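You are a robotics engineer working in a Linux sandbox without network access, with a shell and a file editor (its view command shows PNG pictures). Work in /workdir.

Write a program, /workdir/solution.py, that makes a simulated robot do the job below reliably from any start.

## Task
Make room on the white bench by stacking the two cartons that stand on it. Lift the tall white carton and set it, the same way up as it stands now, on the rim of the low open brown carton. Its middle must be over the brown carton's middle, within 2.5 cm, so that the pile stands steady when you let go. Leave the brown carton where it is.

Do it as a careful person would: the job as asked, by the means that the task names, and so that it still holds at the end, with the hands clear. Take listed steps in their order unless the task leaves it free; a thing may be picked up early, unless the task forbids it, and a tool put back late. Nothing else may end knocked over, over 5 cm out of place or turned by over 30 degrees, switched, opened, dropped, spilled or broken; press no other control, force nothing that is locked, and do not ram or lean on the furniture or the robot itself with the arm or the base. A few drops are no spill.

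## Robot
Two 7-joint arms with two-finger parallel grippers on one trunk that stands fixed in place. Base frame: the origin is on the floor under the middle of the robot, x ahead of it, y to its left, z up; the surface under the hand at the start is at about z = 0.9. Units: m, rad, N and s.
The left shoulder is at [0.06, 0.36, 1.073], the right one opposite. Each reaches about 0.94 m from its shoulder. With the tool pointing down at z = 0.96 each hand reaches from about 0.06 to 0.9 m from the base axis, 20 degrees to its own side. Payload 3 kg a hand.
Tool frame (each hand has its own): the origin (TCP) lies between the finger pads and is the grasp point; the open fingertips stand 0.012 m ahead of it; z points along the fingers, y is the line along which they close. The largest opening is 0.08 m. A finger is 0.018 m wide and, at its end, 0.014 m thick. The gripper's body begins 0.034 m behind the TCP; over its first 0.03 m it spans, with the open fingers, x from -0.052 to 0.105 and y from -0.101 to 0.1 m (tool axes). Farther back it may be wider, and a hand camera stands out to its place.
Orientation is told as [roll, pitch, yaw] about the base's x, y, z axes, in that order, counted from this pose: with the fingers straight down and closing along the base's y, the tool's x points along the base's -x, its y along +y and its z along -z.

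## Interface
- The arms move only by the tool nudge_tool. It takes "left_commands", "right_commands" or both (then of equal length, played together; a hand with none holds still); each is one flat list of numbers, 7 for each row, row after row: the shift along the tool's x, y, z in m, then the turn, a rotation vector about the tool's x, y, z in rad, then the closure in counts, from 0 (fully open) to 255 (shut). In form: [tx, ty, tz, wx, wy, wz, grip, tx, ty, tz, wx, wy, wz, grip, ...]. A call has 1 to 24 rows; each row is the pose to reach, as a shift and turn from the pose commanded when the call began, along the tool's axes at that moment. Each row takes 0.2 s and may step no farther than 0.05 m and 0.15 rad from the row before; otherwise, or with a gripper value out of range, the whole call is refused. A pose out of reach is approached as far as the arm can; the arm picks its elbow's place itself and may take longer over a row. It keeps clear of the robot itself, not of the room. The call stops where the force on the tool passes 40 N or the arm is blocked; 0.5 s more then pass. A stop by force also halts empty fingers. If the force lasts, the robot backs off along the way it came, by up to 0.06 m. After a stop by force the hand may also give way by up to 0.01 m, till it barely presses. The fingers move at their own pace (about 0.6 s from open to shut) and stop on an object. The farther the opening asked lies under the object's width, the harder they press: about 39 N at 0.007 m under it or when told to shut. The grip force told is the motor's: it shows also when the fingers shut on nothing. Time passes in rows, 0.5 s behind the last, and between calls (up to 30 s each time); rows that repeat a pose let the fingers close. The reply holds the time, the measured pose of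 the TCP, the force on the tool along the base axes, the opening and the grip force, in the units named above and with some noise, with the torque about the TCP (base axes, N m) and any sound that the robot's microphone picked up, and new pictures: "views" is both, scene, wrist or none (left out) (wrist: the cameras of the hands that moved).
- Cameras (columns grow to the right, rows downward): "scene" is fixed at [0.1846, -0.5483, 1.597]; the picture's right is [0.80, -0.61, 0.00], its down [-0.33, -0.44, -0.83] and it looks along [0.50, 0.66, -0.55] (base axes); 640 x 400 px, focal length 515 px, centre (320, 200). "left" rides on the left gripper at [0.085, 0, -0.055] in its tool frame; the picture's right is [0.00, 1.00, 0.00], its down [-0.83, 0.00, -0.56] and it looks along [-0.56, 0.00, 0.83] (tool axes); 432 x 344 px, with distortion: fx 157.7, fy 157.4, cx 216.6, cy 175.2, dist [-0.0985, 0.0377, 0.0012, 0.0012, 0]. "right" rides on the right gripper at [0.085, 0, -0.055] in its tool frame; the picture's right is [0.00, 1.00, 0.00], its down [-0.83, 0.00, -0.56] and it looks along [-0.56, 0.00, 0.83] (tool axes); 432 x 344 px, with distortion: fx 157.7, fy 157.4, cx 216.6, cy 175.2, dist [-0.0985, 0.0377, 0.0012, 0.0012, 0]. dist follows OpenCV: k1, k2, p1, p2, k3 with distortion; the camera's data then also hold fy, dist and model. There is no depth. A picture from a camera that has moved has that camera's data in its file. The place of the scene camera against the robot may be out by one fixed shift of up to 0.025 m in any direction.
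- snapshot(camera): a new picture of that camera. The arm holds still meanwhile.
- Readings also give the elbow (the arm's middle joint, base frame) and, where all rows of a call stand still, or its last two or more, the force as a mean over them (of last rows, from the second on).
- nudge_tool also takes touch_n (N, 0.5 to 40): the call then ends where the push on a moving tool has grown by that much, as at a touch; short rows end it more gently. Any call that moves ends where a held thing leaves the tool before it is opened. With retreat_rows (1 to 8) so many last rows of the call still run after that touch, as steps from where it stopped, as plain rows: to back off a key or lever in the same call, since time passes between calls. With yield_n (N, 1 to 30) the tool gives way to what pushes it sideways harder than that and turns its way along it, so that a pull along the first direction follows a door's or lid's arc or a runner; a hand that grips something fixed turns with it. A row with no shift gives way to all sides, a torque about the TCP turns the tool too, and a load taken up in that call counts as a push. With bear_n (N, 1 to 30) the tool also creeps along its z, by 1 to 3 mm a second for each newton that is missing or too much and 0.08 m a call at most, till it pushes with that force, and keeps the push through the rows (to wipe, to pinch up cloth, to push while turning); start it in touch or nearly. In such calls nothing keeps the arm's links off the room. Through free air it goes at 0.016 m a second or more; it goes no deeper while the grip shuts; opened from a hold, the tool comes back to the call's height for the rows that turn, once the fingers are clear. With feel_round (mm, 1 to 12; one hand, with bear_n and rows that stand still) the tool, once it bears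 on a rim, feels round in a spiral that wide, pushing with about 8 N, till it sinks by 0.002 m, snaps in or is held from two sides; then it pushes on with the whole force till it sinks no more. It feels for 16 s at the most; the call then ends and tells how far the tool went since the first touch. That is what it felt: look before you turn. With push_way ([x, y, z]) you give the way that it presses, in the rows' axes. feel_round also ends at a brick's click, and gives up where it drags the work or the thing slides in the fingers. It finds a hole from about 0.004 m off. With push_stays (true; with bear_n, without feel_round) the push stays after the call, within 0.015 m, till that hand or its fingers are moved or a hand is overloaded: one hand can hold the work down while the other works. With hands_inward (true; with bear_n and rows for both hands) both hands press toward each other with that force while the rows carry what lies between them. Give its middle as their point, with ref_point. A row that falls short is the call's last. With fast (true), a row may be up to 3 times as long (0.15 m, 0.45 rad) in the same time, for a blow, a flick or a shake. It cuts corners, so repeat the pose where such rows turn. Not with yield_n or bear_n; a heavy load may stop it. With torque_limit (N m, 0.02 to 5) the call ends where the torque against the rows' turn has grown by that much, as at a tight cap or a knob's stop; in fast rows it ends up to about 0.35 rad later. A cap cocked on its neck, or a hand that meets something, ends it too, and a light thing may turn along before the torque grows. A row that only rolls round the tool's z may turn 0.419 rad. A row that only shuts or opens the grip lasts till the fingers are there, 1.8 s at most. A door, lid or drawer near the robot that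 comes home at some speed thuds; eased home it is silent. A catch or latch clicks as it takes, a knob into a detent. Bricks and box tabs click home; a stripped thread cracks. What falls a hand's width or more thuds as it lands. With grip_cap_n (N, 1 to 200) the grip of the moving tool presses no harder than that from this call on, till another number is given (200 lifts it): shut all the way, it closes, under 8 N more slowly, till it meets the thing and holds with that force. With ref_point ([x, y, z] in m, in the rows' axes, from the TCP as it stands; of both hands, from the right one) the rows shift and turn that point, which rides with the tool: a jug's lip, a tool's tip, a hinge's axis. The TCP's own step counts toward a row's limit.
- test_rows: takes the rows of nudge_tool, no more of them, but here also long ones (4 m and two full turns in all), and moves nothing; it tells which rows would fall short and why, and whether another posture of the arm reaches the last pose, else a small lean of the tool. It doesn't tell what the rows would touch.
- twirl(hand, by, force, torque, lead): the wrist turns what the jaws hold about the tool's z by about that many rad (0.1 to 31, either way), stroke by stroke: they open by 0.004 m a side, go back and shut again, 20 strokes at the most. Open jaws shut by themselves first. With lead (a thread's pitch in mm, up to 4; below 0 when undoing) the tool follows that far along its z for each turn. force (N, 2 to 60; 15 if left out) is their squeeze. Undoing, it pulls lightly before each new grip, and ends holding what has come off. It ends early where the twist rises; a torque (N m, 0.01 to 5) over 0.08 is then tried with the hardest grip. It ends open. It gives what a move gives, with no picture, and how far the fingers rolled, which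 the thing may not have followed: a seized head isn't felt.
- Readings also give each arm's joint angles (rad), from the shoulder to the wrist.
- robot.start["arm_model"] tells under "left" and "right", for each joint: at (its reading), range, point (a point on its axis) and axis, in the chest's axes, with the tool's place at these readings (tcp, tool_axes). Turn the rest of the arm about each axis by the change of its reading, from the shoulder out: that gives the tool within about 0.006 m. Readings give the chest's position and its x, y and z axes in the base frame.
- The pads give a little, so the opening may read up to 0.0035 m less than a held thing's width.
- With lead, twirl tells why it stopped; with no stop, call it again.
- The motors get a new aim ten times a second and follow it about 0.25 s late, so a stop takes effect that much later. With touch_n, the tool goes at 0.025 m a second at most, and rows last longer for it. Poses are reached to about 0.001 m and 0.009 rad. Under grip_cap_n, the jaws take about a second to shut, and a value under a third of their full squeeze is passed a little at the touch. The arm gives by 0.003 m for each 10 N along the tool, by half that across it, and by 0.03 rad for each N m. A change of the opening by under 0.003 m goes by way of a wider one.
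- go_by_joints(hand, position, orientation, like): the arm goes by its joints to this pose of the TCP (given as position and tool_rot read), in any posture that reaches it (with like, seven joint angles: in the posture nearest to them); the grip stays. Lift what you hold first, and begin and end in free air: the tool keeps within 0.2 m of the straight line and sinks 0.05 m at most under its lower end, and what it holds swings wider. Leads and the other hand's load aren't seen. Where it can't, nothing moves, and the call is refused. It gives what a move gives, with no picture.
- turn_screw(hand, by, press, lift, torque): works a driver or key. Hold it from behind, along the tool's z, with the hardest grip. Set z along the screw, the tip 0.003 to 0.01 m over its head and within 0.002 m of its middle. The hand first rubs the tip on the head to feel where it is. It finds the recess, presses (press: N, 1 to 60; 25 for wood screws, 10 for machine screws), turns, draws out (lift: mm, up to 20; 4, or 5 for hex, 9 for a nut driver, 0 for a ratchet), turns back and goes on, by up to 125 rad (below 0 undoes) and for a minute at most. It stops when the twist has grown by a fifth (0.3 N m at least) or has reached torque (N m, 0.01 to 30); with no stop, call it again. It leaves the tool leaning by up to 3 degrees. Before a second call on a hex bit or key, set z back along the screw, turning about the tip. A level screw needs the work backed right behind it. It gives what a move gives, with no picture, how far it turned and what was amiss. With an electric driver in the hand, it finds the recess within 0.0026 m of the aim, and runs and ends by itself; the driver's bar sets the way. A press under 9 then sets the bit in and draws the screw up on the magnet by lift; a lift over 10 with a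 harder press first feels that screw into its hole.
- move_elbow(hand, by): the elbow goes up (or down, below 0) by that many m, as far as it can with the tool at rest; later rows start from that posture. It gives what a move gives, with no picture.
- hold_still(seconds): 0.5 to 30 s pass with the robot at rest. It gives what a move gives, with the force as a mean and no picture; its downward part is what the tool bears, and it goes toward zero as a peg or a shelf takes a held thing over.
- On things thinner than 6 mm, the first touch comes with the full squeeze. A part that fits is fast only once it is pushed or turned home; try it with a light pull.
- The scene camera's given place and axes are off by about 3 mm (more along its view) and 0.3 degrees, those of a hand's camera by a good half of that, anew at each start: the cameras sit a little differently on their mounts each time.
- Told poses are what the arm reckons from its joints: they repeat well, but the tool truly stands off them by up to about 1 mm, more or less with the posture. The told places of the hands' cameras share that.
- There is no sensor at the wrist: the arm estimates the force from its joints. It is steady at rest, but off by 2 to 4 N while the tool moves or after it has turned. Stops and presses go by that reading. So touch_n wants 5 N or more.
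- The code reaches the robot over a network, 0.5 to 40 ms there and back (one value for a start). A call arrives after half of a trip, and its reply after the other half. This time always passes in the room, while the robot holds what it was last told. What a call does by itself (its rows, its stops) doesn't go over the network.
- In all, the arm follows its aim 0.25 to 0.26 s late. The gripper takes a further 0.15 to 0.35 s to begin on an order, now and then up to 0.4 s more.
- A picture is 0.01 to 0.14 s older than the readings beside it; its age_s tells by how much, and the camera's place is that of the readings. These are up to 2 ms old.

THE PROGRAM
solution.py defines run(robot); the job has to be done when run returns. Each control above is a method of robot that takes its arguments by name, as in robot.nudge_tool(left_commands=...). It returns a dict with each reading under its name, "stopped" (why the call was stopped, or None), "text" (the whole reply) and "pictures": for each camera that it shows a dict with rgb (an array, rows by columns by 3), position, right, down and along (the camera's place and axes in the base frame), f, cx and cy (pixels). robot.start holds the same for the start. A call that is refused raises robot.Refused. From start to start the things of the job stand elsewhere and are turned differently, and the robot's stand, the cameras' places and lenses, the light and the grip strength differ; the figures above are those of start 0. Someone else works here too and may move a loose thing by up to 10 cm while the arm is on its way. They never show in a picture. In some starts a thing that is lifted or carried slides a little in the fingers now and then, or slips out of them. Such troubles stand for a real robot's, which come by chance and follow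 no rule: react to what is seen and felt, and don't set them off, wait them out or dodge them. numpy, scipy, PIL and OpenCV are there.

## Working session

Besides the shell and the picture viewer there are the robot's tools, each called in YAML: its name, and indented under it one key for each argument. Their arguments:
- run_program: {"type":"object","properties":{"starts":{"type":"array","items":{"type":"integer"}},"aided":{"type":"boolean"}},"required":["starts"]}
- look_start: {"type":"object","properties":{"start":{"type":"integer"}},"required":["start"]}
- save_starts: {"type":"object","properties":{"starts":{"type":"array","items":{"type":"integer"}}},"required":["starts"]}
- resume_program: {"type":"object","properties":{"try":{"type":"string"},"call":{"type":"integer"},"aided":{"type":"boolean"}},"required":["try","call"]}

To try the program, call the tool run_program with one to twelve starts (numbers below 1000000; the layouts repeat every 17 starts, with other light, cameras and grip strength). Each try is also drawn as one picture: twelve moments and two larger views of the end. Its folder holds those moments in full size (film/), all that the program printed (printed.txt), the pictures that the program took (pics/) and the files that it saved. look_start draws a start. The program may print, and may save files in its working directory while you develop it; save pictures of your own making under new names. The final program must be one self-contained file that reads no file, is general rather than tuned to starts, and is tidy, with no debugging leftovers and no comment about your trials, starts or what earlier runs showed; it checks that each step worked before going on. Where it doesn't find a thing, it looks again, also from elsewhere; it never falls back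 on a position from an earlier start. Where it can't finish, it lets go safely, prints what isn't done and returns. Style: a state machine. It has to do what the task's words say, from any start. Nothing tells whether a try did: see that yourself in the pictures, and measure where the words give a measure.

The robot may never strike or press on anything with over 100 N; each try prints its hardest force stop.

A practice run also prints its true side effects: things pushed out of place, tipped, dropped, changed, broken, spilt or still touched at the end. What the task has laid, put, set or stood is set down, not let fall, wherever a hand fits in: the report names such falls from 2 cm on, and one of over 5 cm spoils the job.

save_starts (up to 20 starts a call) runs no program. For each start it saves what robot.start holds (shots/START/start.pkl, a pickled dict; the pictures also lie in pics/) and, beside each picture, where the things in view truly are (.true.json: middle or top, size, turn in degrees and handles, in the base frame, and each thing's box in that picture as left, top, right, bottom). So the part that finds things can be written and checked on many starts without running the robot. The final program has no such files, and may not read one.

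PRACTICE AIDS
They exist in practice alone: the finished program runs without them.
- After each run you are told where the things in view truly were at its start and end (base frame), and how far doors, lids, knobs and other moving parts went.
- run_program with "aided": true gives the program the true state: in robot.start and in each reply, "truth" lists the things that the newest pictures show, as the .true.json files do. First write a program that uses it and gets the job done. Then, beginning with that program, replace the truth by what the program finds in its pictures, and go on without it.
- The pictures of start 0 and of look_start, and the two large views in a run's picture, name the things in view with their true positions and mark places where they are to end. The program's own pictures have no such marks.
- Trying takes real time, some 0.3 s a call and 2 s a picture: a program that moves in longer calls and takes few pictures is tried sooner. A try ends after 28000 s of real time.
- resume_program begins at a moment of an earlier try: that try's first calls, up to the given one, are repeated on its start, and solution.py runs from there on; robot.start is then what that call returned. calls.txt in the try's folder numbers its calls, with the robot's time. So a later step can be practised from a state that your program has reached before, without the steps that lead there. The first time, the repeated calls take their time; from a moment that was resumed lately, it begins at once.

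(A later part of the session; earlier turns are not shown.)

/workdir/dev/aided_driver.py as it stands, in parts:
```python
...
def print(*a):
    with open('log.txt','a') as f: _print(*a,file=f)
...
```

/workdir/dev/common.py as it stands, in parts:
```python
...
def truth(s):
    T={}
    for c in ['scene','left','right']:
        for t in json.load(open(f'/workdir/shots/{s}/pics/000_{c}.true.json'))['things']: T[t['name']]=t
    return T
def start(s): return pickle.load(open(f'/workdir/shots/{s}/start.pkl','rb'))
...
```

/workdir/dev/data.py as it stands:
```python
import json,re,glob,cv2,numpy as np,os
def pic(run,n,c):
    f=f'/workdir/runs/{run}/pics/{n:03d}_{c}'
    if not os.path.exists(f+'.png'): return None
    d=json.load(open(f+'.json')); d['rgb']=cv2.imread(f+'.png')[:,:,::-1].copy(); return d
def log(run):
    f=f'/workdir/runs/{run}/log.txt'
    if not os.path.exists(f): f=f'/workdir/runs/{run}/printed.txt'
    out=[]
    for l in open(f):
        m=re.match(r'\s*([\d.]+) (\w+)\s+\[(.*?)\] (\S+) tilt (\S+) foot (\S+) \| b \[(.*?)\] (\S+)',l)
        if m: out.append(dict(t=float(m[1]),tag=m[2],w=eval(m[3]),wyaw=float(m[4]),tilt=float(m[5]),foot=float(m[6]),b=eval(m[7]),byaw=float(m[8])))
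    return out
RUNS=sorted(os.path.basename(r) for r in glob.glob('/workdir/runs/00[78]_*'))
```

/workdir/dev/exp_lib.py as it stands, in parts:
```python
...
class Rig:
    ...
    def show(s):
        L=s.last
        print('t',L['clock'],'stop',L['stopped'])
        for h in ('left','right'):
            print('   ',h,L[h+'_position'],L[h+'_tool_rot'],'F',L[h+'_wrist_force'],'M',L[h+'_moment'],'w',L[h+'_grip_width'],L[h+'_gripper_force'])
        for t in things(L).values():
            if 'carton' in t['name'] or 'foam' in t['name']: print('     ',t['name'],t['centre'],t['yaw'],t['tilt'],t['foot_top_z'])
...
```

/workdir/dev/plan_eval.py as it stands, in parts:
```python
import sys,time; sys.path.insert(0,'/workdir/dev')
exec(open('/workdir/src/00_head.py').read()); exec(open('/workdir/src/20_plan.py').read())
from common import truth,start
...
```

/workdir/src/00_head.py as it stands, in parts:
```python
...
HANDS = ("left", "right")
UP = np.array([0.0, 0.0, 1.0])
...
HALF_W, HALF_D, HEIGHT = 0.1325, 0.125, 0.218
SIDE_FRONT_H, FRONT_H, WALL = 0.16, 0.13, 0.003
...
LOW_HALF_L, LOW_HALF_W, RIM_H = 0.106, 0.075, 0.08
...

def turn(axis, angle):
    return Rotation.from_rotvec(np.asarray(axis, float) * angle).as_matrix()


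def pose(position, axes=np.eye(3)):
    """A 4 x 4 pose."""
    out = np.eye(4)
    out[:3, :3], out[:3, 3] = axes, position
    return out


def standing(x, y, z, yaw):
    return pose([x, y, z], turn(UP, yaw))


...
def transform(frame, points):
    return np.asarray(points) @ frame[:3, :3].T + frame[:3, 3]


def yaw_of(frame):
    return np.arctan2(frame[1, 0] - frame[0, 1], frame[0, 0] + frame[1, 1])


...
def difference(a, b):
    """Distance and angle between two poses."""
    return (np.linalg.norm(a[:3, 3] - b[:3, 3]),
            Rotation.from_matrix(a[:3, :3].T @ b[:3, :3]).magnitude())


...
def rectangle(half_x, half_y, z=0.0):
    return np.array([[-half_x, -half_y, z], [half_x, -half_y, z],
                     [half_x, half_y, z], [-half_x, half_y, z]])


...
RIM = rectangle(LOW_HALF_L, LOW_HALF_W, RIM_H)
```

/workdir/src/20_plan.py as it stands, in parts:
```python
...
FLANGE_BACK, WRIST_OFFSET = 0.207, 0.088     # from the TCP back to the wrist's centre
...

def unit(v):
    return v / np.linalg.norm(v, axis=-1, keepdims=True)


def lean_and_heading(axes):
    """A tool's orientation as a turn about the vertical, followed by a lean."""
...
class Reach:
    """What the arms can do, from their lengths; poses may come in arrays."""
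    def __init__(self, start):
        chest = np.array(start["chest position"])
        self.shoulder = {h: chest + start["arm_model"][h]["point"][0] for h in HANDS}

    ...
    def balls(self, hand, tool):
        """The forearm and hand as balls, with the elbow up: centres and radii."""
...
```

View /workdir/pics/m1.png

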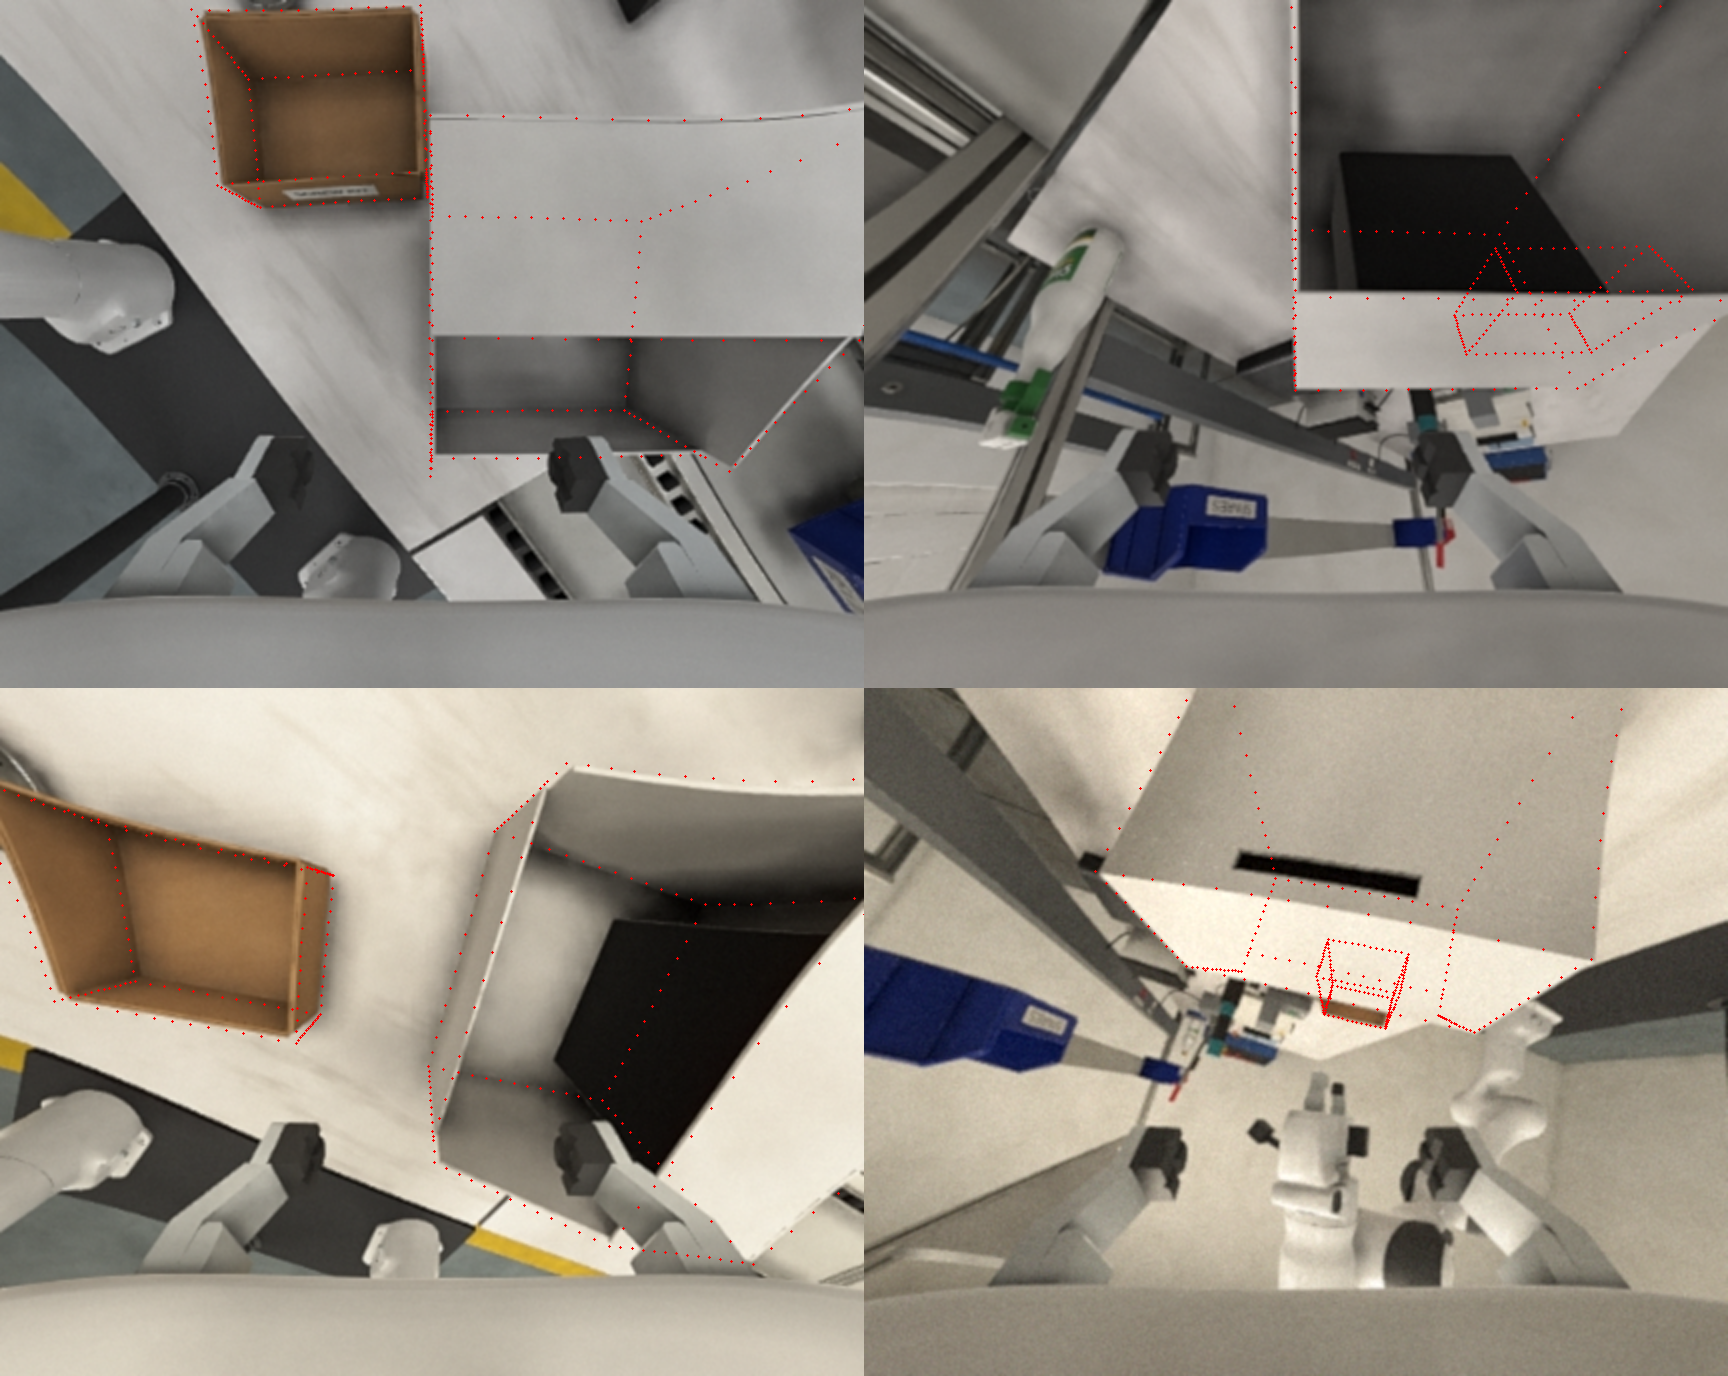

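```bash
cd /workdir; cat > src/10_sight.py <<'E'


# --------------------------------------------------------------------- sight

def prism(outline, axis, low, high):
    """The planes of a convex solid: a counter-clockwise outline, drawn out along an axis."""
    outline = np.array(outline, float)
    normals = unit((np.roll(outline, -1, 0) - outline)[:, ::-1] * [1, -1])
    walls = np.c_[np.insert(normals, axis, 0, 1), -(normals * outline).sum(1)]
    return np.vstack([walls, np.r_[np.eye(3)[axis], -high], np.r_[-np.eye(3)[axis], low]])


def box(xs, ys, zs):
    return prism([(xs[0], ys[0]), (xs[1], ys[0]), (xs[1], ys[1]), (xs[0], ys[1])], 2, *zs)


def placed(solids, frame):
    return [planes @ np.linalg.inv(frame) for planes in solids]


def hidden(eye, points, solids):
    """Which points lie behind one of the solids."""
    behind = np.zeros(len(points), bool)
    for planes in solids:
        near, far = planes @ np.r_[eye, 1], points @ planes[:, :3].T + planes[:, 3]
        crossing = near / (near - far + 1e-12)
        enters = np.where((near > 0) & (far <= 0), crossing, 0).max(1)
        leaves = np.where((near <= 0) & (far > 0), crossing, 1).min(1)
        behind |= (enters < leaves) & ~((near > 0) & (far > 0)).any(1)
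    return behind


class Shape:
    """A carton's edges as points with directions, its solids, and its level top."""

    def __init__(self, edges, solids, top, top_middle, colour):
        self.solids, self.top, self.top_middle, self.colour = solids, top, np.array(top_middle), colour
        points, directions = [], []
        for a, b in np.array(edges, float):
            count = max(2, round(np.linalg.norm(b - a) / 0.012))
            points += [a + (b - a) * (i + 1) / (count + 1) for i in range(count)]
            directions += [unit(b - a)] * count
        self.points, self.directions = np.array(points), np.array(directions)


def loop(corners):
    return list(zip(corners, [*corners[1:], corners[0]]))


def white_shape():
    x, y, inset = HALF_W - 0.0005, HALF_D - 0.0005, 0.001
    side = [(-y, 0), (y, 0), (y, SIDE_FRONT_H), (0, HEIGHT), (-y, HEIGHT)]
    edges = [edge for s in (-x, x) for edge in loop([(s, *corner) for corner in side])]
    edges += [((-x, *at), (x, *at)) for at in (side[0], side[1], (y, FRONT_H), side[3], side[4])]
    x, y, top = x - inset, y - inset, HEIGHT - inset
    wall = [(-y, inset), (y, inset), (y, SIDE_FRONT_H - inset), (0, top), (-y, top)]
    solids = [prism(wall, 0, -x, -x + inset), prism(wall, 0, x - inset, x),
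              box((-x, x), (-y, -inset), (inset, top)), box((-x, x), (-y, y), (inset, 2 * inset)),
              box((-x, x), (y - inset, y), (inset, FRONT_H - inset))]
    return Shape(edges, solids, (HALF_W, HALF_D / 2), (0, -HALF_D / 2, HEIGHT), "white")


def brown_shape():
    foot = rectangle(LOW_HALF_L, LOW_HALF_W)
    x, y, inset = LOW_HALF_L - 0.001, LOW_HALF_W - 0.001, 0.001
    heights = (inset, RIM_H - inset)
    solids = [box((-x, x), (-y, y), (inset, 2 * inset)),
              box((-x, inset - x), (-y, y), heights), box((x - inset, x), (-y, y), heights),
              box((-x, x), (-y, inset - y), heights), box((-x, x), (y - inset, y), heights)]
    return Shape(loop(foot) + loop(RIM) + list(zip(foot, RIM)), solids, (LOW_HALF_L, LOW_HALF_W),
                 (0, 0, RIM_H), "brown")


WHITE, BROWN = white_shape(), brown_shape()
FAINT_EDGE = 1.5          # grey levels a pixel


def sample(image, pixels):
    flat = pixels.reshape(-1, pixels.shape[-2], 2).astype(np.float32)
    return cv2.remap(image, flat, None, cv2.INTER_LINEAR).reshape(pixels.shape[:-1] + image.shape[2:])


def gradient(grey):
    return np.dstack([cv2.Sobel(grey, cv2.CV_32F, *order, scale=1 / 8) for order in ((1, 0), (0, 1))])


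class View:
    """One picture with its camera, and the parts of the robot that may be in the way."""

    def __init__(self, name, picture, blockers):
        self.name, self.picture, self.blockers = name, picture, blockers
        self.eye = np.array(picture["position"], float)
        self.axes = np.array([picture[k] for k in ("right", "down", "along")], float)
        rgb = cv2.GaussianBlur(np.asarray(picture["rgb"], np.float32), (0, 0), 0.8)
        self.grey = rgb.mean(2)
        self.gradient = gradient(self.grey)
        light = np.median(rgb[self.grey >= np.percentile(self.grey, 70)], 0)
        red, green, blue = np.moveaxis(np.log((rgb + 8) / (light + 8)), 2, 0)
        self.colours = {
            "brown": ((red - blue > 0.35) & (red - green > 0.12) & (green - blue > 0.1)).astype(np.float32),
            "white": ((abs(red - blue) < 0.15) & (green > -0.5)).astype(np.float32)}

    def project(self, points):
        """Pixels of points, and which of them are in the picture."""
        p = self.picture
        x, y, depth = np.moveaxis((points - self.eye) @ self.axes.T, -1, 0)
        x, y = x / np.maximum(depth, 1e-3), y / np.maximum(depth, 1e-3)
        k1, k2, p1, p2, k3 = p.get("dist", np.zeros(5))
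        r2 = x * x + y * y
        gain = 1 + r2 * (k1 + r2 * (k2 + r2 * k3))
        u = p["cx"] + p["f"] * (x * gain + 2 * p1 * x * y + p2 * (r2 + 2 * x * x))
        v = p["cy"] + p.get("fy", p["f"]) * (y * gain + p1 * (r2 + 2 * y * y) + 2 * p2 * x * y)
        rows, columns = self.grey.shape
        inside = (depth > 0.03) & (r2 < 4) & (u > 2) & (u < columns - 3) & (v > 2) & (v < rows - 3)
        return np.stack([u, v], -1), inside

    def sees(self, points, solids=()):
        seen = self.project(points)[1]
        seen[seen] = ~hidden(self.eye, points[seen], [*solids, *self.blockers])
        return seen

    def edges_across(self, points, directions, reach):
        """Look for edges across the model's edges, up to reach metres away.

        Returns the offsets in pixels, how clear an edge is at each, and how each
        point's offset grows as the point moves.
        """
        pixels = self.project(points)[0]
        slopes = (self.project(points[:, None] + 1e-4 * np.eye(3))[0] - pixels[:, None]) / 1e-4
        along = unit(np.einsum("nk,nkj->nj", directions, slopes))
        across = along[:, ::-1] * [1, -1]
        growth = np.einsum("nkj,nj->nk", slopes, across)
        half = np.ceil(np.clip(reach * np.percentile(np.linalg.norm(growth, axis=1), 80), 3, 40))
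        offsets = np.arange(-half, half + 0.1, 0.5)
        line = pixels[:, None] + offsets[:, None] * across[:, None]
        slope = np.mean([sample(self.gradient, line + k * along[:, None]) for k in (-2, 0, 2)], 0)
        steep, astray = (abs(np.einsum("nmj,nj->nm", slope, way)) for way in (across, along))
        peaks = steep == ndimage.maximum_filter1d(steep, 5)
        return offsets, peaks * steep ** 2 / (steep ** 2 + 16 * astray ** 2 + FAINT_EDGE ** 2), growth


def matches(points, directions, view, spread):
    """For each edge point: its offset to the picture's edge, how sure that is, and its growth."""
    offsets, clearness, growth = view.edges_across(points, directions, 2.5 * spread)
    width = np.hypot(spread * np.linalg.norm(growth, axis=1), 0.8)
    weights = clearness * np.exp(-0.5 * (offsets / width[:, None]) ** 2)
    offset = (weights ** 2 * offsets).sum(1) / ((weights ** 2).sum(1) + 1e-9)
    return offset, weights.max(1), growth, width


@dataclass
class Sighting:
    frame: np.ndarray
    support: float          # the share of the visible edges that the pictures show
    count: int              # how many edge points were in view
    doubt: np.ndarray       # standard errors: shift along x, y, z, then turn about them


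LEVEL = np.array([0.03, 0.03, 1e-5, 1e-5, 1e-5, 0.2])
FREE = np.array([0.03, 0.03, 0.03, 0.2, 0.2, 0.2])


def fit(shape, frame, views, others=(), freedom=LEVEL, spread=0.012):
    """Move a shape from a first guess until its edges lie on those of the pictures."""
    moved = np.zeros(6)
    for spread in np.geomspace(spread, 0.002, 7):
        points, directions = transform(frame, shape.points), shape.directions @ frame[:3, :3].T
        middle, solids = points.mean(0), [*placed(shape.solids, frame), *others]
        information, pull, sureness = np.diag(freedom ** -2.0), -moved / freedom ** 2, []
        for view in views:
            seen = view.sees(points, solids)
            if seen.sum() > 3:
                offset, sure, growth, width = matches(points[seen], directions[seen], view, spread)
                rows = np.c_[growth, np.cross(points[seen] - middle, growth)]
                weighted = rows.T * sure / width ** 2
                information, pull = information + weighted @ rows, pull + weighted @ offset
                sureness += list(sure)
        step = np.linalg.solve(information, pull)
        moved += step
        frame = pose(middle + step[:3], turn(step[3:], 1)) @ pose(-middle) @ frame
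    return Sighting(frame, np.sum(sureness) / max(len(sureness), 1), len(sureness),
                    np.sqrt(np.diag(np.linalg.inv(information))))


CELL = 0.004
GRID = np.stack(np.meshgrid(np.arange(0.2, 1.05, CELL), np.arange(-0.55, 0.55, CELL), indexing="ij"), -1)


def guesses(shape, foot_z, views, others, count):
    """Likely poses of an upright shape: places where its top's outline and colour show."""
    height = foot_z + shape.top_middle[2]
    points = np.dstack([GRID, np.full(GRID.shape[:2], height)])
    maps, seen_by = np.zeros((3, *GRID.shape[:2]), np.float32), 0
    for view in views:
        pixels = view.project(points)[0]
        seen = view.sees(points[::2, ::2].reshape(-1, 3), others).reshape(points[::2, ::2].shape[:2])
        seen = cv2.erode(cv2.resize(seen.astype(np.uint8), GRID.shape[1::-1]), np.ones((3, 3)))
        dy, dx = np.moveaxis(gradient(sample(view.grey, pixels)), 2, 0)
        strength = dx * dx + dy * dy + (2 * FAINT_EDGE) ** 2
        maps += seen * np.array([(dx * dx - dy * dy) / strength, 2 * dx * dy / strength,
                                 sample(view.colours[shape.colour], pixels) - 1])
    span = int(np.hypot(*shape.top) / CELL) + 3
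    around = np.stack(np.meshgrid(*[np.arange(-span, span + 1) * CELL] * 2, indexing="ij"), -1)
    yaws, scores = np.radians(np.arange(0, 180, 4)), []
    for yaw in yaws:
        beyond = abs(around @ turn(UP, yaw)[:2, :2]) - shape.top
        border = np.exp(-0.5 * (beyond.max(2) / CELL) ** 2)
        border *= np.sign(beyond[..., 0] - beyond[..., 1]) / border.sum()
        inner = beyond.max(2) < -2 * CELL
        kernels = (border * np.cos(2 * yaw), border * np.sin(2 * yaw), inner / inner.sum())
        scores.append(sum(cv2.filter2D(m, -1, k, borderType=cv2.BORDER_CONSTANT) for m, k in zip(maps, kernels)))
    scores = np.array(scores)
    peaks = np.argwhere(scores == ndimage.maximum_filter(scores, (5, 9, 9), mode="wrap"))
    best = peaks[np.argsort(-scores[tuple(peaks.T)])[:count]]
    return [standing(*GRID[i, j], height, yaws[k] + half_turn) @ pose(-shape.top_middle)
            for k, i, j in best for half_turn in ((0, np.pi) if shape.top_middle[1] else (0,))]
E
python3 - <<'E'
import re
h=open('/workdir/src/00_head.py').read()
p=open('/workdir/src/20_plan.py').read()
u='''def unit(v):
    return v / np.linalg.norm(v, axis=-1, keepdims=True)


'''
p=p.replace(u,'')
h=h.replace('def turn(axis',u+'def turn(axis')
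open('/workdir/src/00_head.py','w').write(h);open('/workdir/src/20_plan.py','w').write(p)
E
python3 -c "
import pickle
s=pickle.load(open('/workdir/shots/0/start.pkl','rb'));print(s.keys());print(s['arm_model']['left']);print({k:v for k,v in s['pictures']['left'].items() if k!='rgb'})"
```

```text
dict_keys(['stopped', 'text', 'clock', 'left_position', 'left_tool_rot', 'left_wrist_force', 'left_moment', 'left_grip_width', 'left_gripper_force', 'left_joint angles', 'left_elbow', 'right_position', 'right_tool_rot', 'right_wrist_force', 'right_moment', 'right_grip_width', 'right_gripper_force', 'right_joint angles', 'right_elbow', 'chest position', 'chest axes', 'pictures', 'arm_model'])
{'at': [0.01902, -0.11205, -0.01833, 1.54147, -0.00209, 1.71182, 0.00052], 'range': [[-2.86234, 2.86234], [-1.72788, 1.72788], [-2.86234, 2.86234], [0.10472, 3.03687], [-2.86234, 2.86234], [-0.57596, 3.12414], [-3.64774, 2.07694]], 'point': [[0.06, 0.36, 0.0], [0.06, 0.36, 0.0], [0.0247, 0.3607, 0.314], [0.1067, 0.3606, 0.3232], [0.4752, 0.3606, 0.459], [0.4752, 0.3606, 0.459], [0.5632, 0.3606, 0.352]], 'axis': [[0.0, 0.0, -1.0], [0.019, 0.9998, 0.0], [0.1118, -0.0021, -0.9937], [0.0008, 1.0, -0.0021], [-0.99, 0.0005, -0.1409], [0.0005, 1.0, 0.0001], [-0.0002, -0.0001, 1.0]], 'slides': [False, False, False, False, False, False, False], 'tcp': [0.5632, 0.3606, 0.252], 'tool_axes': [[-1.0, -0.0001, -0.0002], [-0.0001, 1.0, 0.0001], [0.0002, 0.0001, -1.0]]}
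{'position': array([0.4799, 0.3613, 1.3793]), 'right': array([-9.e-04,  1.e+00,  0.e+00]), 'down': array([8.266e-01, 8.000e-04, 5.628e-01]), 'along': array([ 5.628e-01,  5.000e-04, -8.266e-01]), 'f': 157.7, 'cx': 216.6, 'cy': 175.2, 'fy': 157.4, 'dist': array([-0.0985,  0.0377,  0.0012,  0.0012,  0.    ]), 'model': 'radial', 'age_s': 0.038}
```

```bash
cd /workdir; cat > src/35_eyes.py <<'E'


def hand_solids(width):
    """The gripper's body and fingers, in the tool's frame."""
    inner = width / 2 - 0.003
    fingers = [[(inner, -0.035), (inner + 0.032, -0.035), (inner + 0.018, 0.014), (inner, 0.014)],
               [(-inner - 0.032, -0.035), (-inner, -0.035), (-inner, 0.014), (-inner - 0.018, 0.014)]]
    return [box((-0.04, 0.031), (-0.105, 0.105), (-0.11, -0.035))] + [prism(f, 0, -0.012, 0.012) for f in fingers]


def limb(a, b, radius=0.07):
    axes = Rotation.align_vectors([b - a], [UP])[0].as_matrix()
    return placed([box((-radius, radius), (-radius, radius), (-radius, np.linalg.norm(b - a) + radius))],
                  pose(a, axes))


def robot_solids(reach, tools, widths, elbows, camera):
    """The parts of the robot that can hide things from a camera."""
    solids = []
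    for hand, tool in tools.items():
        solids += placed(hand_solids(widths[hand]), tool)
        if hand != camera:
            wrist, flange = reach.wrist(hand, tool), transform(tool, [0, 0, -FLANGE_BACK])
            solids += placed([box((0.03, 0.11), (-0.025, 0.025), (-0.1, -0.035)),
                              box((-0.055, 0.055), (-0.055, 0.055), (-0.2, -0.1))], tool)
            solids += limb(flange, wrist, 0.06) + limb(wrist, elbows[hand]) + limb(elbows[hand], reach.shoulder[hand])
    return solids
E
cat > dev/lib.py <<'E'
import sys,time,pickle; sys.path.insert(0,'/workdir/dev')
import glob as _g
for _f in sorted(_g.glob('/workdir/src/*.py')): exec(compile(open(_f).read(),_f,'exec'))
import data,common
REACH=Reach(common.start(0))
CAM=pose([.085,0,-.055],np.array([[0,1,0],[-.8269,0,-.5623],[-.5623,0,.8269]]).T)
def tool_of(p): return pose(p['position'],np.array([p['right'],p['down'],p['along']]).T)@np.linalg.inv(CAM)
def views_of(pics,widths={'left':.08,'right':.08}):
    tools={h:tool_of(pics[h]) for h in HANDS}
    elbows={h:REACH.balls(h,tools[h])[0][0] for h in HANDS}
    return {c:View(c,p,robot_solids(REACH,tools,widths,elbows,c)) for c,p in pics.items()}
def run_views(run,n,**k): return views_of({c:data.pic(run,n,c) for c in ('scene','left','right')},**k)
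def true_frames(L): return standing(*L['w'][:2],L['foot'],np.radians(L['wyaw'])),standing(*L['b'],.9,np.radians(L['byaw']))@pose([0,-.004,0])
def err(f,t,sym=False):
    d=np.linalg.inv(t)@f; a=np.degrees(yaw_of(d))
    if sym: a=(a+90)%180-90
    return '(%5.1f %5.1f %5.1f %6.1f°)'%(*(d[:3,3]*1000),a)
def draw(view,items,k=1,col=((0,0,255),(255,0,0),(0,200,0))):
    im=cv2.resize(np.ascontiguousarray(view.picture['rgb'][:,:,::-1]),None,fx=k,fy=k,interpolation=cv2.INTER_CUBIC)
    solids=[s for sh,f in items for s in placed(sh.solids,f)]
    for (sh,f),c in zip(items,col):
        P=transform(f,sh.points); P=P[view.sees(P,solids)]
        for u in view.project(P)[0]: cv2.circle(im,tuple(int(round(v)) for v in (u+.5)*k-.5),1,c,-1)
    return im
def row(ims,h=344): return np.hstack([cv2.resize(i,(int(round(i.shape[1]*h/i.shape[0])),h),interpolation=cv2.INTER_AREA) for i in ims])
E
cat > dev/t1.py <<'E'
from lib import *
def cases():
    for r in data.RUNS: yield r,run_views(r,1),true_frames(data.log(r)[1])
    for s in range(17):
        T=common.truth(s);w,b=T['narrow parts carton'],T['small carton']
        yield 'shot%d'%s,views_of(common.start(s)['pictures']),true_frames(dict(w=w['centre'],wyaw=w['yaw'],foot=.9,b=b['centre'][:2],byaw=b['yaw']))
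if __name__=='__main__':
  for name,V,(tw,tb) in cases():
    hv=[V['left'],V['right']]; t0=time.time()
    out=name.ljust(12)
    for sh,t in ((WHITE,tw),(BROWN,tb)):
        G=guesses(sh,.9,hv,[],6)
        S=[fit(sh,g,hv,[] if sh is WHITE else placed(WHITE.solids,tw)) for g in G]
        o=np.argsort([-s.support for s in S]); b=S[o[0]]
        rival=max([s.support for s in S if difference(s.frame,b.frame)[0]>.01 or (sh is WHITE and difference(s.frame,b.frame)[1]>.2)]+[0])
        out+=' | #%d %s sup %.2f n %3d rival %.2f'%(o[0],err(b.frame,t,sh is BROWN),b.support,b.count,rival)
    print(out,'%.1fs'%(time.time()-t0))
E
python3 dev/t1.py
```

```text
007_start0   | #0 (  2.7  -0.4  -0.0   -0.4°) sup 0.54 n 326 rival 0.50 | #0 ( -3.8   1.3  -0.0    0.2°) sup 0.57 n 203 rival 0.38 2.4s
007_start2   | #1 ( -1.8  -1.3  -0.0   -1.1°) sup 0.49 n 376 rival 0.32 | #0 (  3.6  -0.9  -0.0    0.9°) sup 0.47 n 173 rival 0.27 2.4s
007_start4   | #1 ( -2.1  -1.5  -0.0   -0.3°) sup 0.65 n 375 rival 0.40 | #0 ( -2.5   1.1  -0.0   -1.2°) sup 0.50 n 204 rival 0.36 2.0s
007_start5   | #0 (  0.2   0.1  -0.0   -0.1°) sup 0.45 n 316 rival 0.31 | #0 ( 14.9  -0.9  -0.0   -0.5°) sup 0.42 n 177 rival 0.39 1.6s
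008_start10  | #1 (  2.0  -1.4  -0.0    0.3°) sup 0.69 n 297 rival 0.41 | #0 (  0.8   9.2  -0.0   -2.3°) sup 0.43 n 178 rival 0.38 1.7s
008_start14  | #1 (  3.2  -2.0  -0.0    0.5°) sup 0.60 n 290 rival 0.39 | #0 (  3.3   3.2  -0.0   -1.1°) sup 0.43 n 205 rival 0.34 1.7s
008_start15  | #0 ( -1.8   0.9   0.0   -0.9°) sup 0.55 n 300 rival 0.55 | #0 ( -6.1   3.7  -0.0   -1.1°) sup 0.52 n 203 rival 0.30 1.7s
008_start28  | #0 (  1.2   2.4  -0.0    0.2°) sup 0.64 n 381 rival 0.40 | #0 ( -4.8   6.9  -0.0    0.5°) sup 0.54 n 184 rival 0.31 1.9s
008_start29  | #0 (  0.5   1.5  -0.0   -0.5°) sup 0.65 n 311 rival 0.38 | #0 ( -3.0   6.9   0.0   -0.1°) sup 0.54 n 195 rival 0.30 1.7s
008_start3   | #0 (  0.9   0.1  -0.0   -0.2°) sup 0.50 n 302 rival 0.36 | #0 (  2.7   3.3  -0.0    0.2°) sup 0.55 n 222 rival 0.31 1.7s
008_start33  | #0 ( -1.0   4.0  -0.0   -0.1°) sup 0.61 n 363 rival 0.32 | #0 ( 15.0  -1.6  -0.0   -0.0°) sup 0.52 n 198 rival 0.35 1.7s
008_start6   | #1 (  0.0  -2.5  -0.0   -0.6°) sup 0.56 n 325 rival 0.34 | #0 ( -0.3   3.8   0.0    0.3°) sup 0.48 n 194 rival 0.32 1.6s
008_start7   | #0 ( -0.5  -1.0  -0.0    1.0°) sup 0.55 n 317 rival 0.39 | #0 (  1.4  -1.2  -0.0    1.1°) sup 0.59 n 222 rival 0.31 1.9s
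008_start9   | #0 (  0.7   1.2  -0.0    0.4°) sup 0.71 n 321 rival 0.36 | #0 (  5.1  -2.7  -0.0    0.2°) sup 0.55 n 173 rival 0.31 1.7s
shot0        | #0 (  2.0  -0.3  -0.0    0.5°) sup 0.54 n 282 rival 0.37 | #0 ( -0.3  -0.6  -0.0   -1.0°) sup 0.52 n 188 rival 0.31 1.6s
shot1        | #0 ( -1.0   1.0  -0.0    0.2°) sup 0.71 n  88 rival 0.50 | #0 ( -4.9  -1.7  -0.0    0.7°) sup 0.53 n 137 rival 0.46 1.4s
shot2        | #1 ( -1.9  -2.4  -0.0   -0.7°) sup 0.65 n 280 rival 0.40 | #0 (  4.7  -0.3  -0.0    0.8°) sup 0.56 n 173 rival 0.44 1.5s
shot3        | #0 ( -0.7   0.1  -0.0    0.5°) sup 0.56 n 233 rival 0.41 | #0 (  1.7   2.3  -0.0    0.3°) sup 0.59 n 222 rival 0.28 1.5s
shot4        | #1 ( -1.1  -2.2  -0.0   -0.3°) sup 0.70 n 317 rival 0.46 | #0 ( -1.6  -1.6  -0.0   -2.1°) sup 0.56 n 197 rival 0.41 1.8s
shot5        | #0 ( -2.7   0.1  -0.0    0.4°) sup 0.60 n 249 rival 0.40 | #0 (  9.7  -2.5   0.0   -0.4°) sup 0.53 n 124 rival 0.42 1.9s
shot6        | #1 ( -1.8  -2.6  -0.0   -0.3°) sup 0.61 n 264 rival 0.45 | #0 ( -0.5   1.8  -0.0    0.0°) sup 0.60 n 158 rival 0.35 1.6s
shot7        | #0 ( -0.6  -0.8  -0.0    0.6°) sup 0.65 n 295 rival 0.46 | #0 ( -1.5   0.4  -0.0    0.1°) sup 0.62 n 222 rival 0.29 1.6s
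shot8        | #0 ( -0.5  -0.8  -0.0   -0.1°) sup 0.72 n 291 rival 0.49 | #0 ( -3.3   1.7  -0.0   -0.3°) sup 0.54 n 162 rival 0.52 1.5s
shot9        | #0 (  0.0   1.2  -0.0    0.3°) sup 0.74 n 242 rival 0.36 | #0 (  4.0  -1.7  -0.0   -0.4°) sup 0.61 n 156 rival 0.30 1.6s
shot10       | #1 (  1.3  -1.2  -0.0    0.3°) sup 0.76 n 122 rival 0.32 | #0 (  2.7   3.5  -0.0   -1.1°) sup 0.52 n 215 rival 0.44 1.7s
shot11       | #0 (  4.0   0.4   0.0    0.3°) sup 0.62 n 297 rival 0.35 | #0 (  2.6   9.3  -0.0    0.4°) sup 0.56 n 104 rival 0.34 1.5s
shot12       | #0 (  1.3  -0.1  -0.0   -0.2°) sup 0.55 n 153 rival 0.33 | #0 (  0.8   4.4  -0.0   -0.4°) sup 0.56 n 167 rival 0.49 1.7s
shot13       | #1 (  3.9  -0.5   0.0    0.0°) sup 0.73 n 294 rival 0.43 | #0 ( -0.0   5.1   0.0    0.2°) sup 0.49 n 170 rival 0.38 1.7s
shot14       | #1 (  2.3  -2.0  -0.0    0.3°) sup 0.62 n 207 rival 0.40 | #3 (301.7 -249.9  -0.0   66.9°) sup 0.49 n  54 rival 0.49 1.6s
shot15       | #2 (-404.3  83.9   0.0   39.0°) sup 0.81 n  70 rival 0.67 | #0 ( -1.8   3.1  -0.0   -0.1°) sup 0.60 n 194 rival 0.31 1.6s
shot16       | #0 (  0.5   1.5  -0.0   -0.1°) sup 0.60 n 194 rival 0.37 | #0 (  8.8  -1.0   0.0   -0.6°) sup 0.60 n 116 rival 0.26 1.7s
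```

```bash
cd /workdir; cat > dev/t2.py <<'E'
from lib import *
rows=[]
for r in ('007_start5','008_start33','008_start10','008_start28'):
    V=run_views(r,1);tw,tb=true_frames(data.log(r)[1])
    hv=[V['left'],V['right']]
    s=fit(BROWN,guesses(BROWN,.9,hv,[],1)[0],hv,placed(WHITE.solids,tw))
    ims=[]
    for c in ('left','right','scene'):
        k=5 if c!='scene' else 2.5
        im=cv2.resize(np.ascontiguousarray(V[c].picture['rgb'][:,:,::-1]),None,fx=k,fy=k,interpolation=cv2.INTER_CUBIC)
        for f,col in ((s.frame,(0,0,255)),(tb,(255,0,0))):
            P=transform(f,BROWN.points); P=P[V[c].sees(P,placed(BROWN.solids,f))]
            if c!='scene':
              for u in V[c].project(P)[0]: cv2.circle(im,tuple(int(round(v)) for v in (u+.5)*k-.5),1,col,-1)
        u=V[c].project(tb[:3,3]+[0,0,.04])[0]*k
        ims.append(cv2.getRectSubPix(im,(520,400),tuple(u)))
    rows.append(np.hstack(ims))
cv2.imwrite('pics/m1.png',np.vstack(rows))
E
python3 dev/t2.py
```

```text
(no output)
```

View /workdir/pics/m1.png

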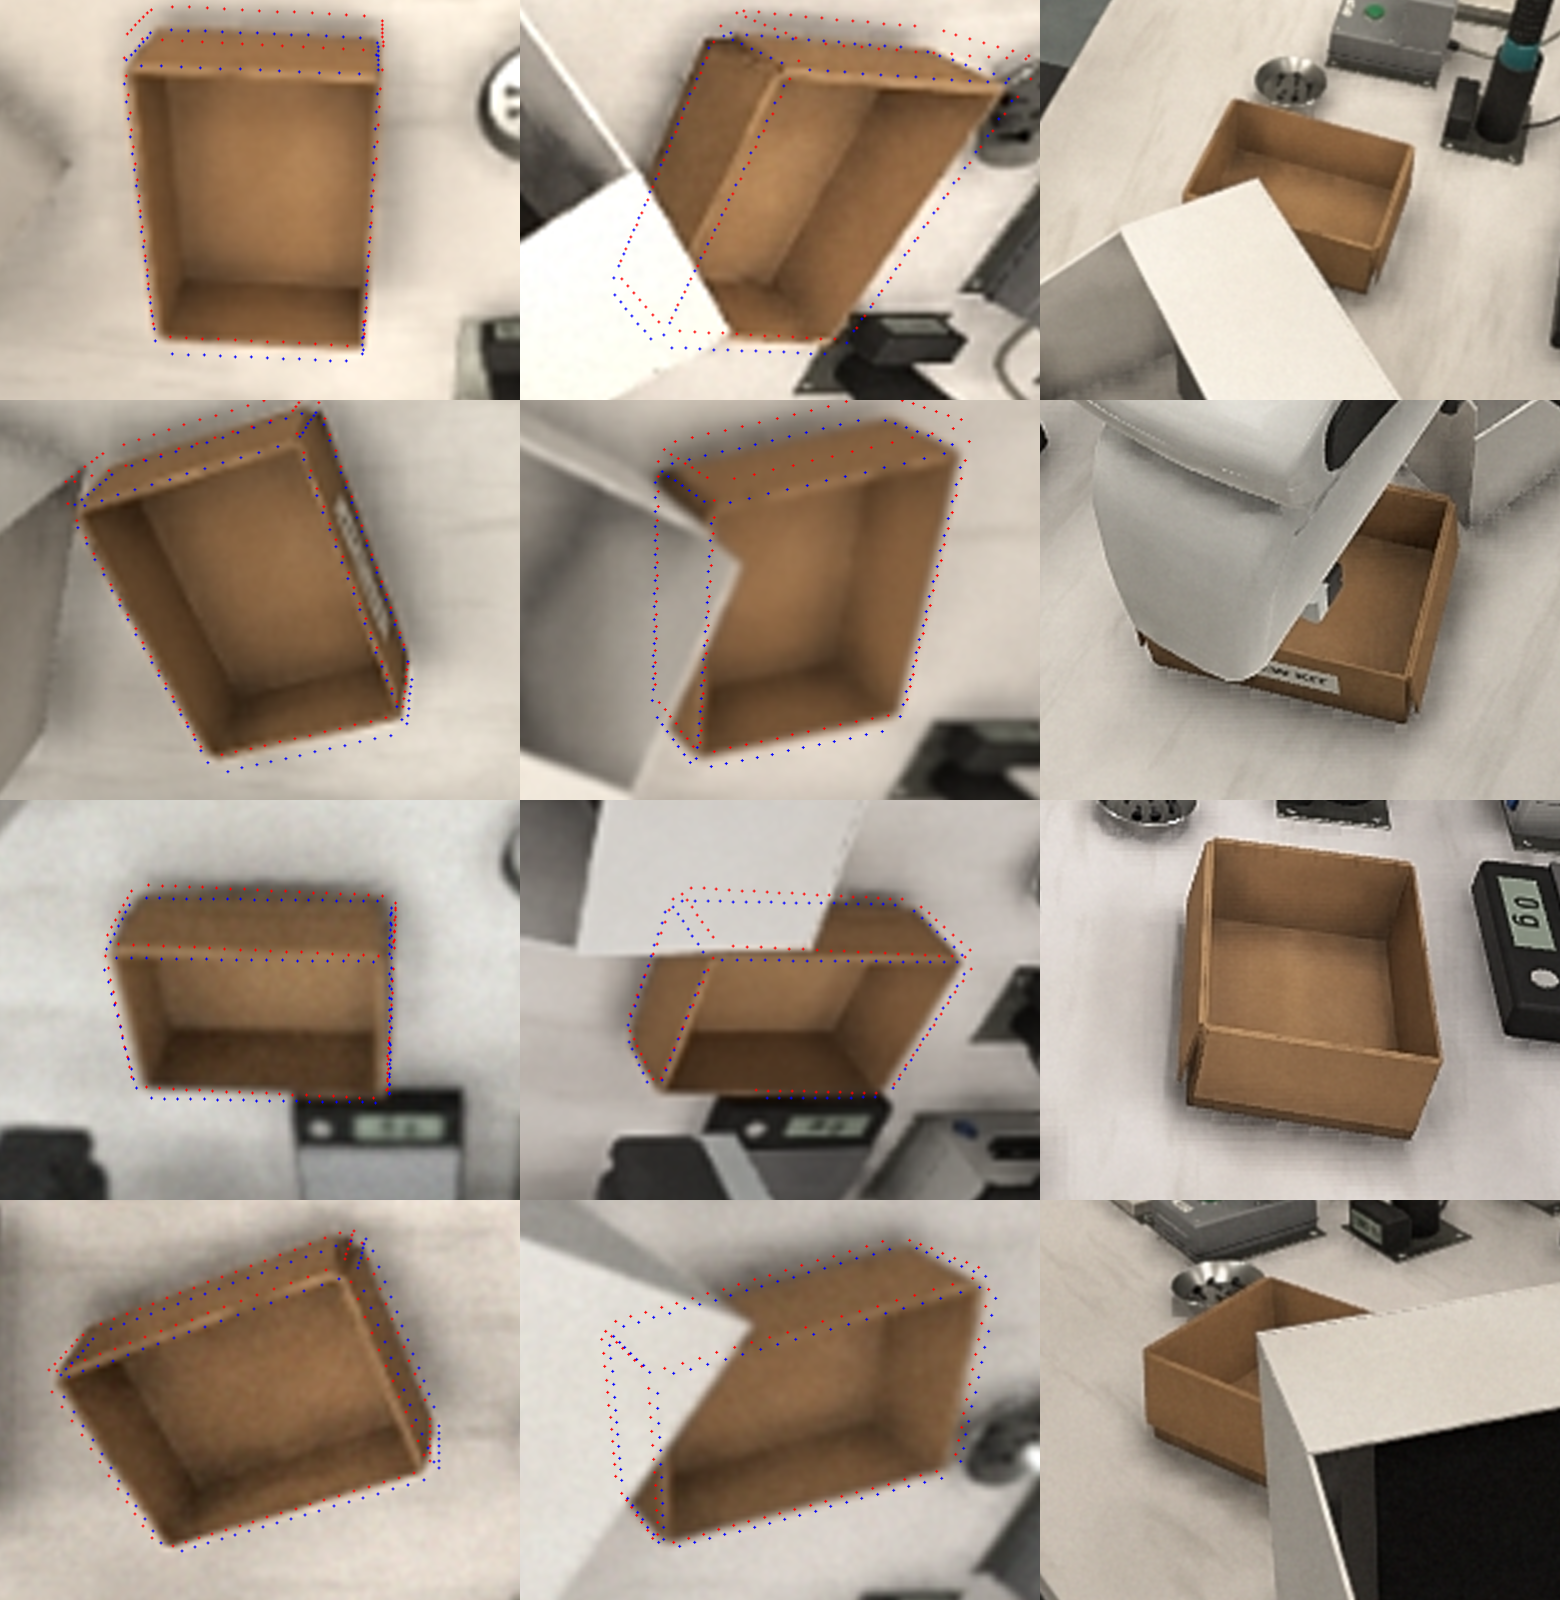

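```bash
cd /workdir; cat > dev/t3.py <<'E'
from lib import *
from t1 import cases
import matplotlib; matplotlib.use('Agg'); import matplotlib.pyplot as plt
E
python3 -c "import matplotlib; print(matplotlib.__version__)"; cat > dev/t3.py <<'E'
from lib import *
# per-edge 2D offset by voting over many views, with true poses
def vote(edge,frames_views,shape,chan=None):
    a,b=np.array(edge,float); d=unit(b-a)
    u=unit(np.cross(d,[1,0,0] if abs(d[0])<.9 else [0,1,0])); v=np.cross(d,u)
    g=np.arange(-.012,.0121,.0005); U,Vv=np.meshgrid(g,g,indexing='ij'); acc=np.zeros(U.shape); n=0
    for f,view,others in frames_views:
        P=transform(f,a+(b-a)*np.linspace(.15,.85,8)[:,None]); ok=view.sees(P,placed(shape.solids,f)+others)
        if ok.sum()<3: continue
        off,cl,gr=view.edges_across(P[ok],np.tile(f[:3,:3]@d,(ok.sum(),1)),.02)
        cl=ndimage.gaussian_filter1d(cl,1.2,axis=1)
        for c,G in zip(cl,gr):
            acc+=np.interp(U*(G@f[:3,:3]@u)+Vv*(G@f[:3,:3]@v),off,c,0,0); n+=1
    i,j=np.unravel_index(acc.argmax(),acc.shape)
    return (g[i]*u+g[j]*v)*1000,acc.max()/max(n,1)*3,n
FW,FB=[],[]
for r in data.RUNS:
    L=data.log(r)[1]; tw,tb=true_frames(L)
    for n in (0,1,3,4):
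        V=run_views(r,n)
        for c in HANDS:
            FW.append((tw,V[c],placed(BROWN.solids,tb))); FB.append((tb,V[c],placed(WHITE.solids,tw)))
x,y=HALF_W,HALF_D
side = [(-y, 0), (y, 0), (y, SIDE_FRONT_H), (0, HEIGHT), (-y, HEIGHT)]
edges = [edge for s in (-x, x) for edge in loop([(s, *corner) for corner in side])]
edges += [((-x, *at), (x, *at)) for at in (side[0], side[1], (y, FRONT_H), side[3], side[4])]
for s in (-x,x): edges+=[((s,0,HEIGHT),(s,y/3,HEIGHT+(SIDE_FRONT_H-HEIGHT)/3)),((s,2*y/3,HEIGHT+2*(SIDE_FRONT_H-HEIGHT)/3),(s,y,SIDE_FRONT_H))]
np.set_printoptions(precision=3,suppress=True)
for e in edges: 
    o,s,n=vote(e,FW,WHITE); print(np.array(e).round(3).tolist(),o.round(1),'%.2f'%s,n)
foot=rectangle(LOW_HALF_L,LOW_HALF_W)
for e in loop(foot)+loop(RIM)+list(zip(foot,RIM)):
    o,s,n=vote(e,FB,BROWN); print(np.array(e).round(3).tolist(),o.round(1),'%.2f'%s,n)
E
python3 dev/t3.py
```

```text
[[-0.132, -0.125, 0.0], [-0.132, 0.125, 0.0]] [-0.  0. -0.] 0.34 263
[[-0.132, 0.125, 0.0], [-0.132, 0.125, 0.16]] [-1.5 -2.5  0. ] 0.32 412
[[-0.132, 0.125, 0.16], [-0.132, 0.0, 0.218]] [ 3.5 -0.6 -1.4] 0.47 586
[[-0.132, 0.0, 0.218], [-0.132, -0.125, 0.218]] [-0.  -0.  -1.5] 0.52 625
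[[-0.132, -0.125, 0.218], [-0.132, -0.125, 0.0]] [-0. -1.  0.] 0.33 463
[[0.132, -0.125, 0.0], [0.132, 0.125, 0.0]] [ 2.5 -0.  12. ] 0.38 194
[[0.132, 0.125, 0.0], [0.132, 0.125, 0.16]] [-3.5  1.   0. ] 0.33 406
[[0.132, 0.125, 0.16], [0.132, 0.0, 0.218]] [-0.  -3.2 -6.8] 0.44 476
[[0.132, 0.0, 0.218], [0.132, -0.125, 0.218]] [-0.  -0.  -1.5] 0.47 668
[[0.132, -0.125, 0.218], [0.132, -0.125, 0.0]] [1.  0.5 0. ] 0.31 398
[[-0.132, -0.125, 0.0], [0.132, -0.125, 0.0]] [ 0. -0.  0.] 0.32 242
[[-0.132, 0.125, 0.0], [0.132, 0.125, 0.0]] [ 0. -0. -4.] 0.41 341
[[-0.132, 0.125, 0.13], [0.132, 0.125, 0.13]] [ 0.  -4.  -1.5] 0.49 547
[[-0.132, 0.0, 0.218], [0.132, 0.0, 0.218]] [ 0.  -0.5 -2. ] 0.42 731
[[-0.132, -0.125, 0.218], [0.132, -0.125, 0.218]] [ 0. -0. -1.] 0.45 652
[[-0.132, 0.0, 0.218], [-0.132, 0.042, 0.199]] [ 3.5 -1.1 -2.3] 0.50 535
[[-0.132, 0.083, 0.179], [-0.132, 0.125, 0.16]] [ 2.5 -0.2 -0.5] 0.44 606
[[0.132, 0.0, 0.218], [0.132, 0.042, 0.199]] [ 0.5 -1.5 -3.2] 0.42 483
[[0.132, 0.083, 0.179], [0.132, 0.125, 0.16]] [-0.  -2.3 -5. ] 0.41 459
[[-0.106, -0.075, 0.0], [0.106, -0.075, 0.0]] [ 0. -0.  0.] 0.54 200
[[0.106, -0.075, 0.0], [0.106, 0.075, 0.0]] [ 2.  -0.   2.5] 0.36 259
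[[0.106, 0.075, 0.0], [-0.106, 0.075, 0.0]] [0.  6.5 8.5] 0.36 274
[[-0.106, 0.075, 0.0], [-0.106, -0.075, 0.0]] [-0.   0.   4.5] 0.49 187
[[-0.106, -0.075, 0.08], [0.106, -0.075, 0.08]] [-0.  1. -2.] 0.49 580
[[0.106, -0.075, 0.08], [0.106, 0.075, 0.08]] [-7.  0. -2.] 0.43 558
[[0.106, 0.075, 0.08], [-0.106, 0.075, 0.08]] [ 0.   1.5 -3.5] 0.47 574
[[-0.106, 0.075, 0.08], [-0.106, -0.075, 0.08]] [ 8.   0.  -1.5] 0.44 597
[[-0.106, -0.075, 0.0], [-0.106, -0.075, 0.08]] [-1.5  3.5  0. ] 0.34 361
[[0.106, -0.075, 0.0], [0.106, -0.075, 0.08]] [2. 3. 0.] 0.31 349
[[0.106, 0.075, 0.0], [0.106, 0.075, 0.08]] [ 2.5 -4.5 -0. ] 0.27 397
[[-0.106, 0.075, 0.0], [-0.106, 0.075, 0.08]] [ 0.5 -3.  -0. ] 0.24 320Traceback (most recent call last):
  File "<string>", line 1, in <module>
    import matplotlib; print(matplotlib.__version__)
    ^^^^^^^^^^^^^^^^^
ModuleNotFoundError: No module named 'matplotlib'
```

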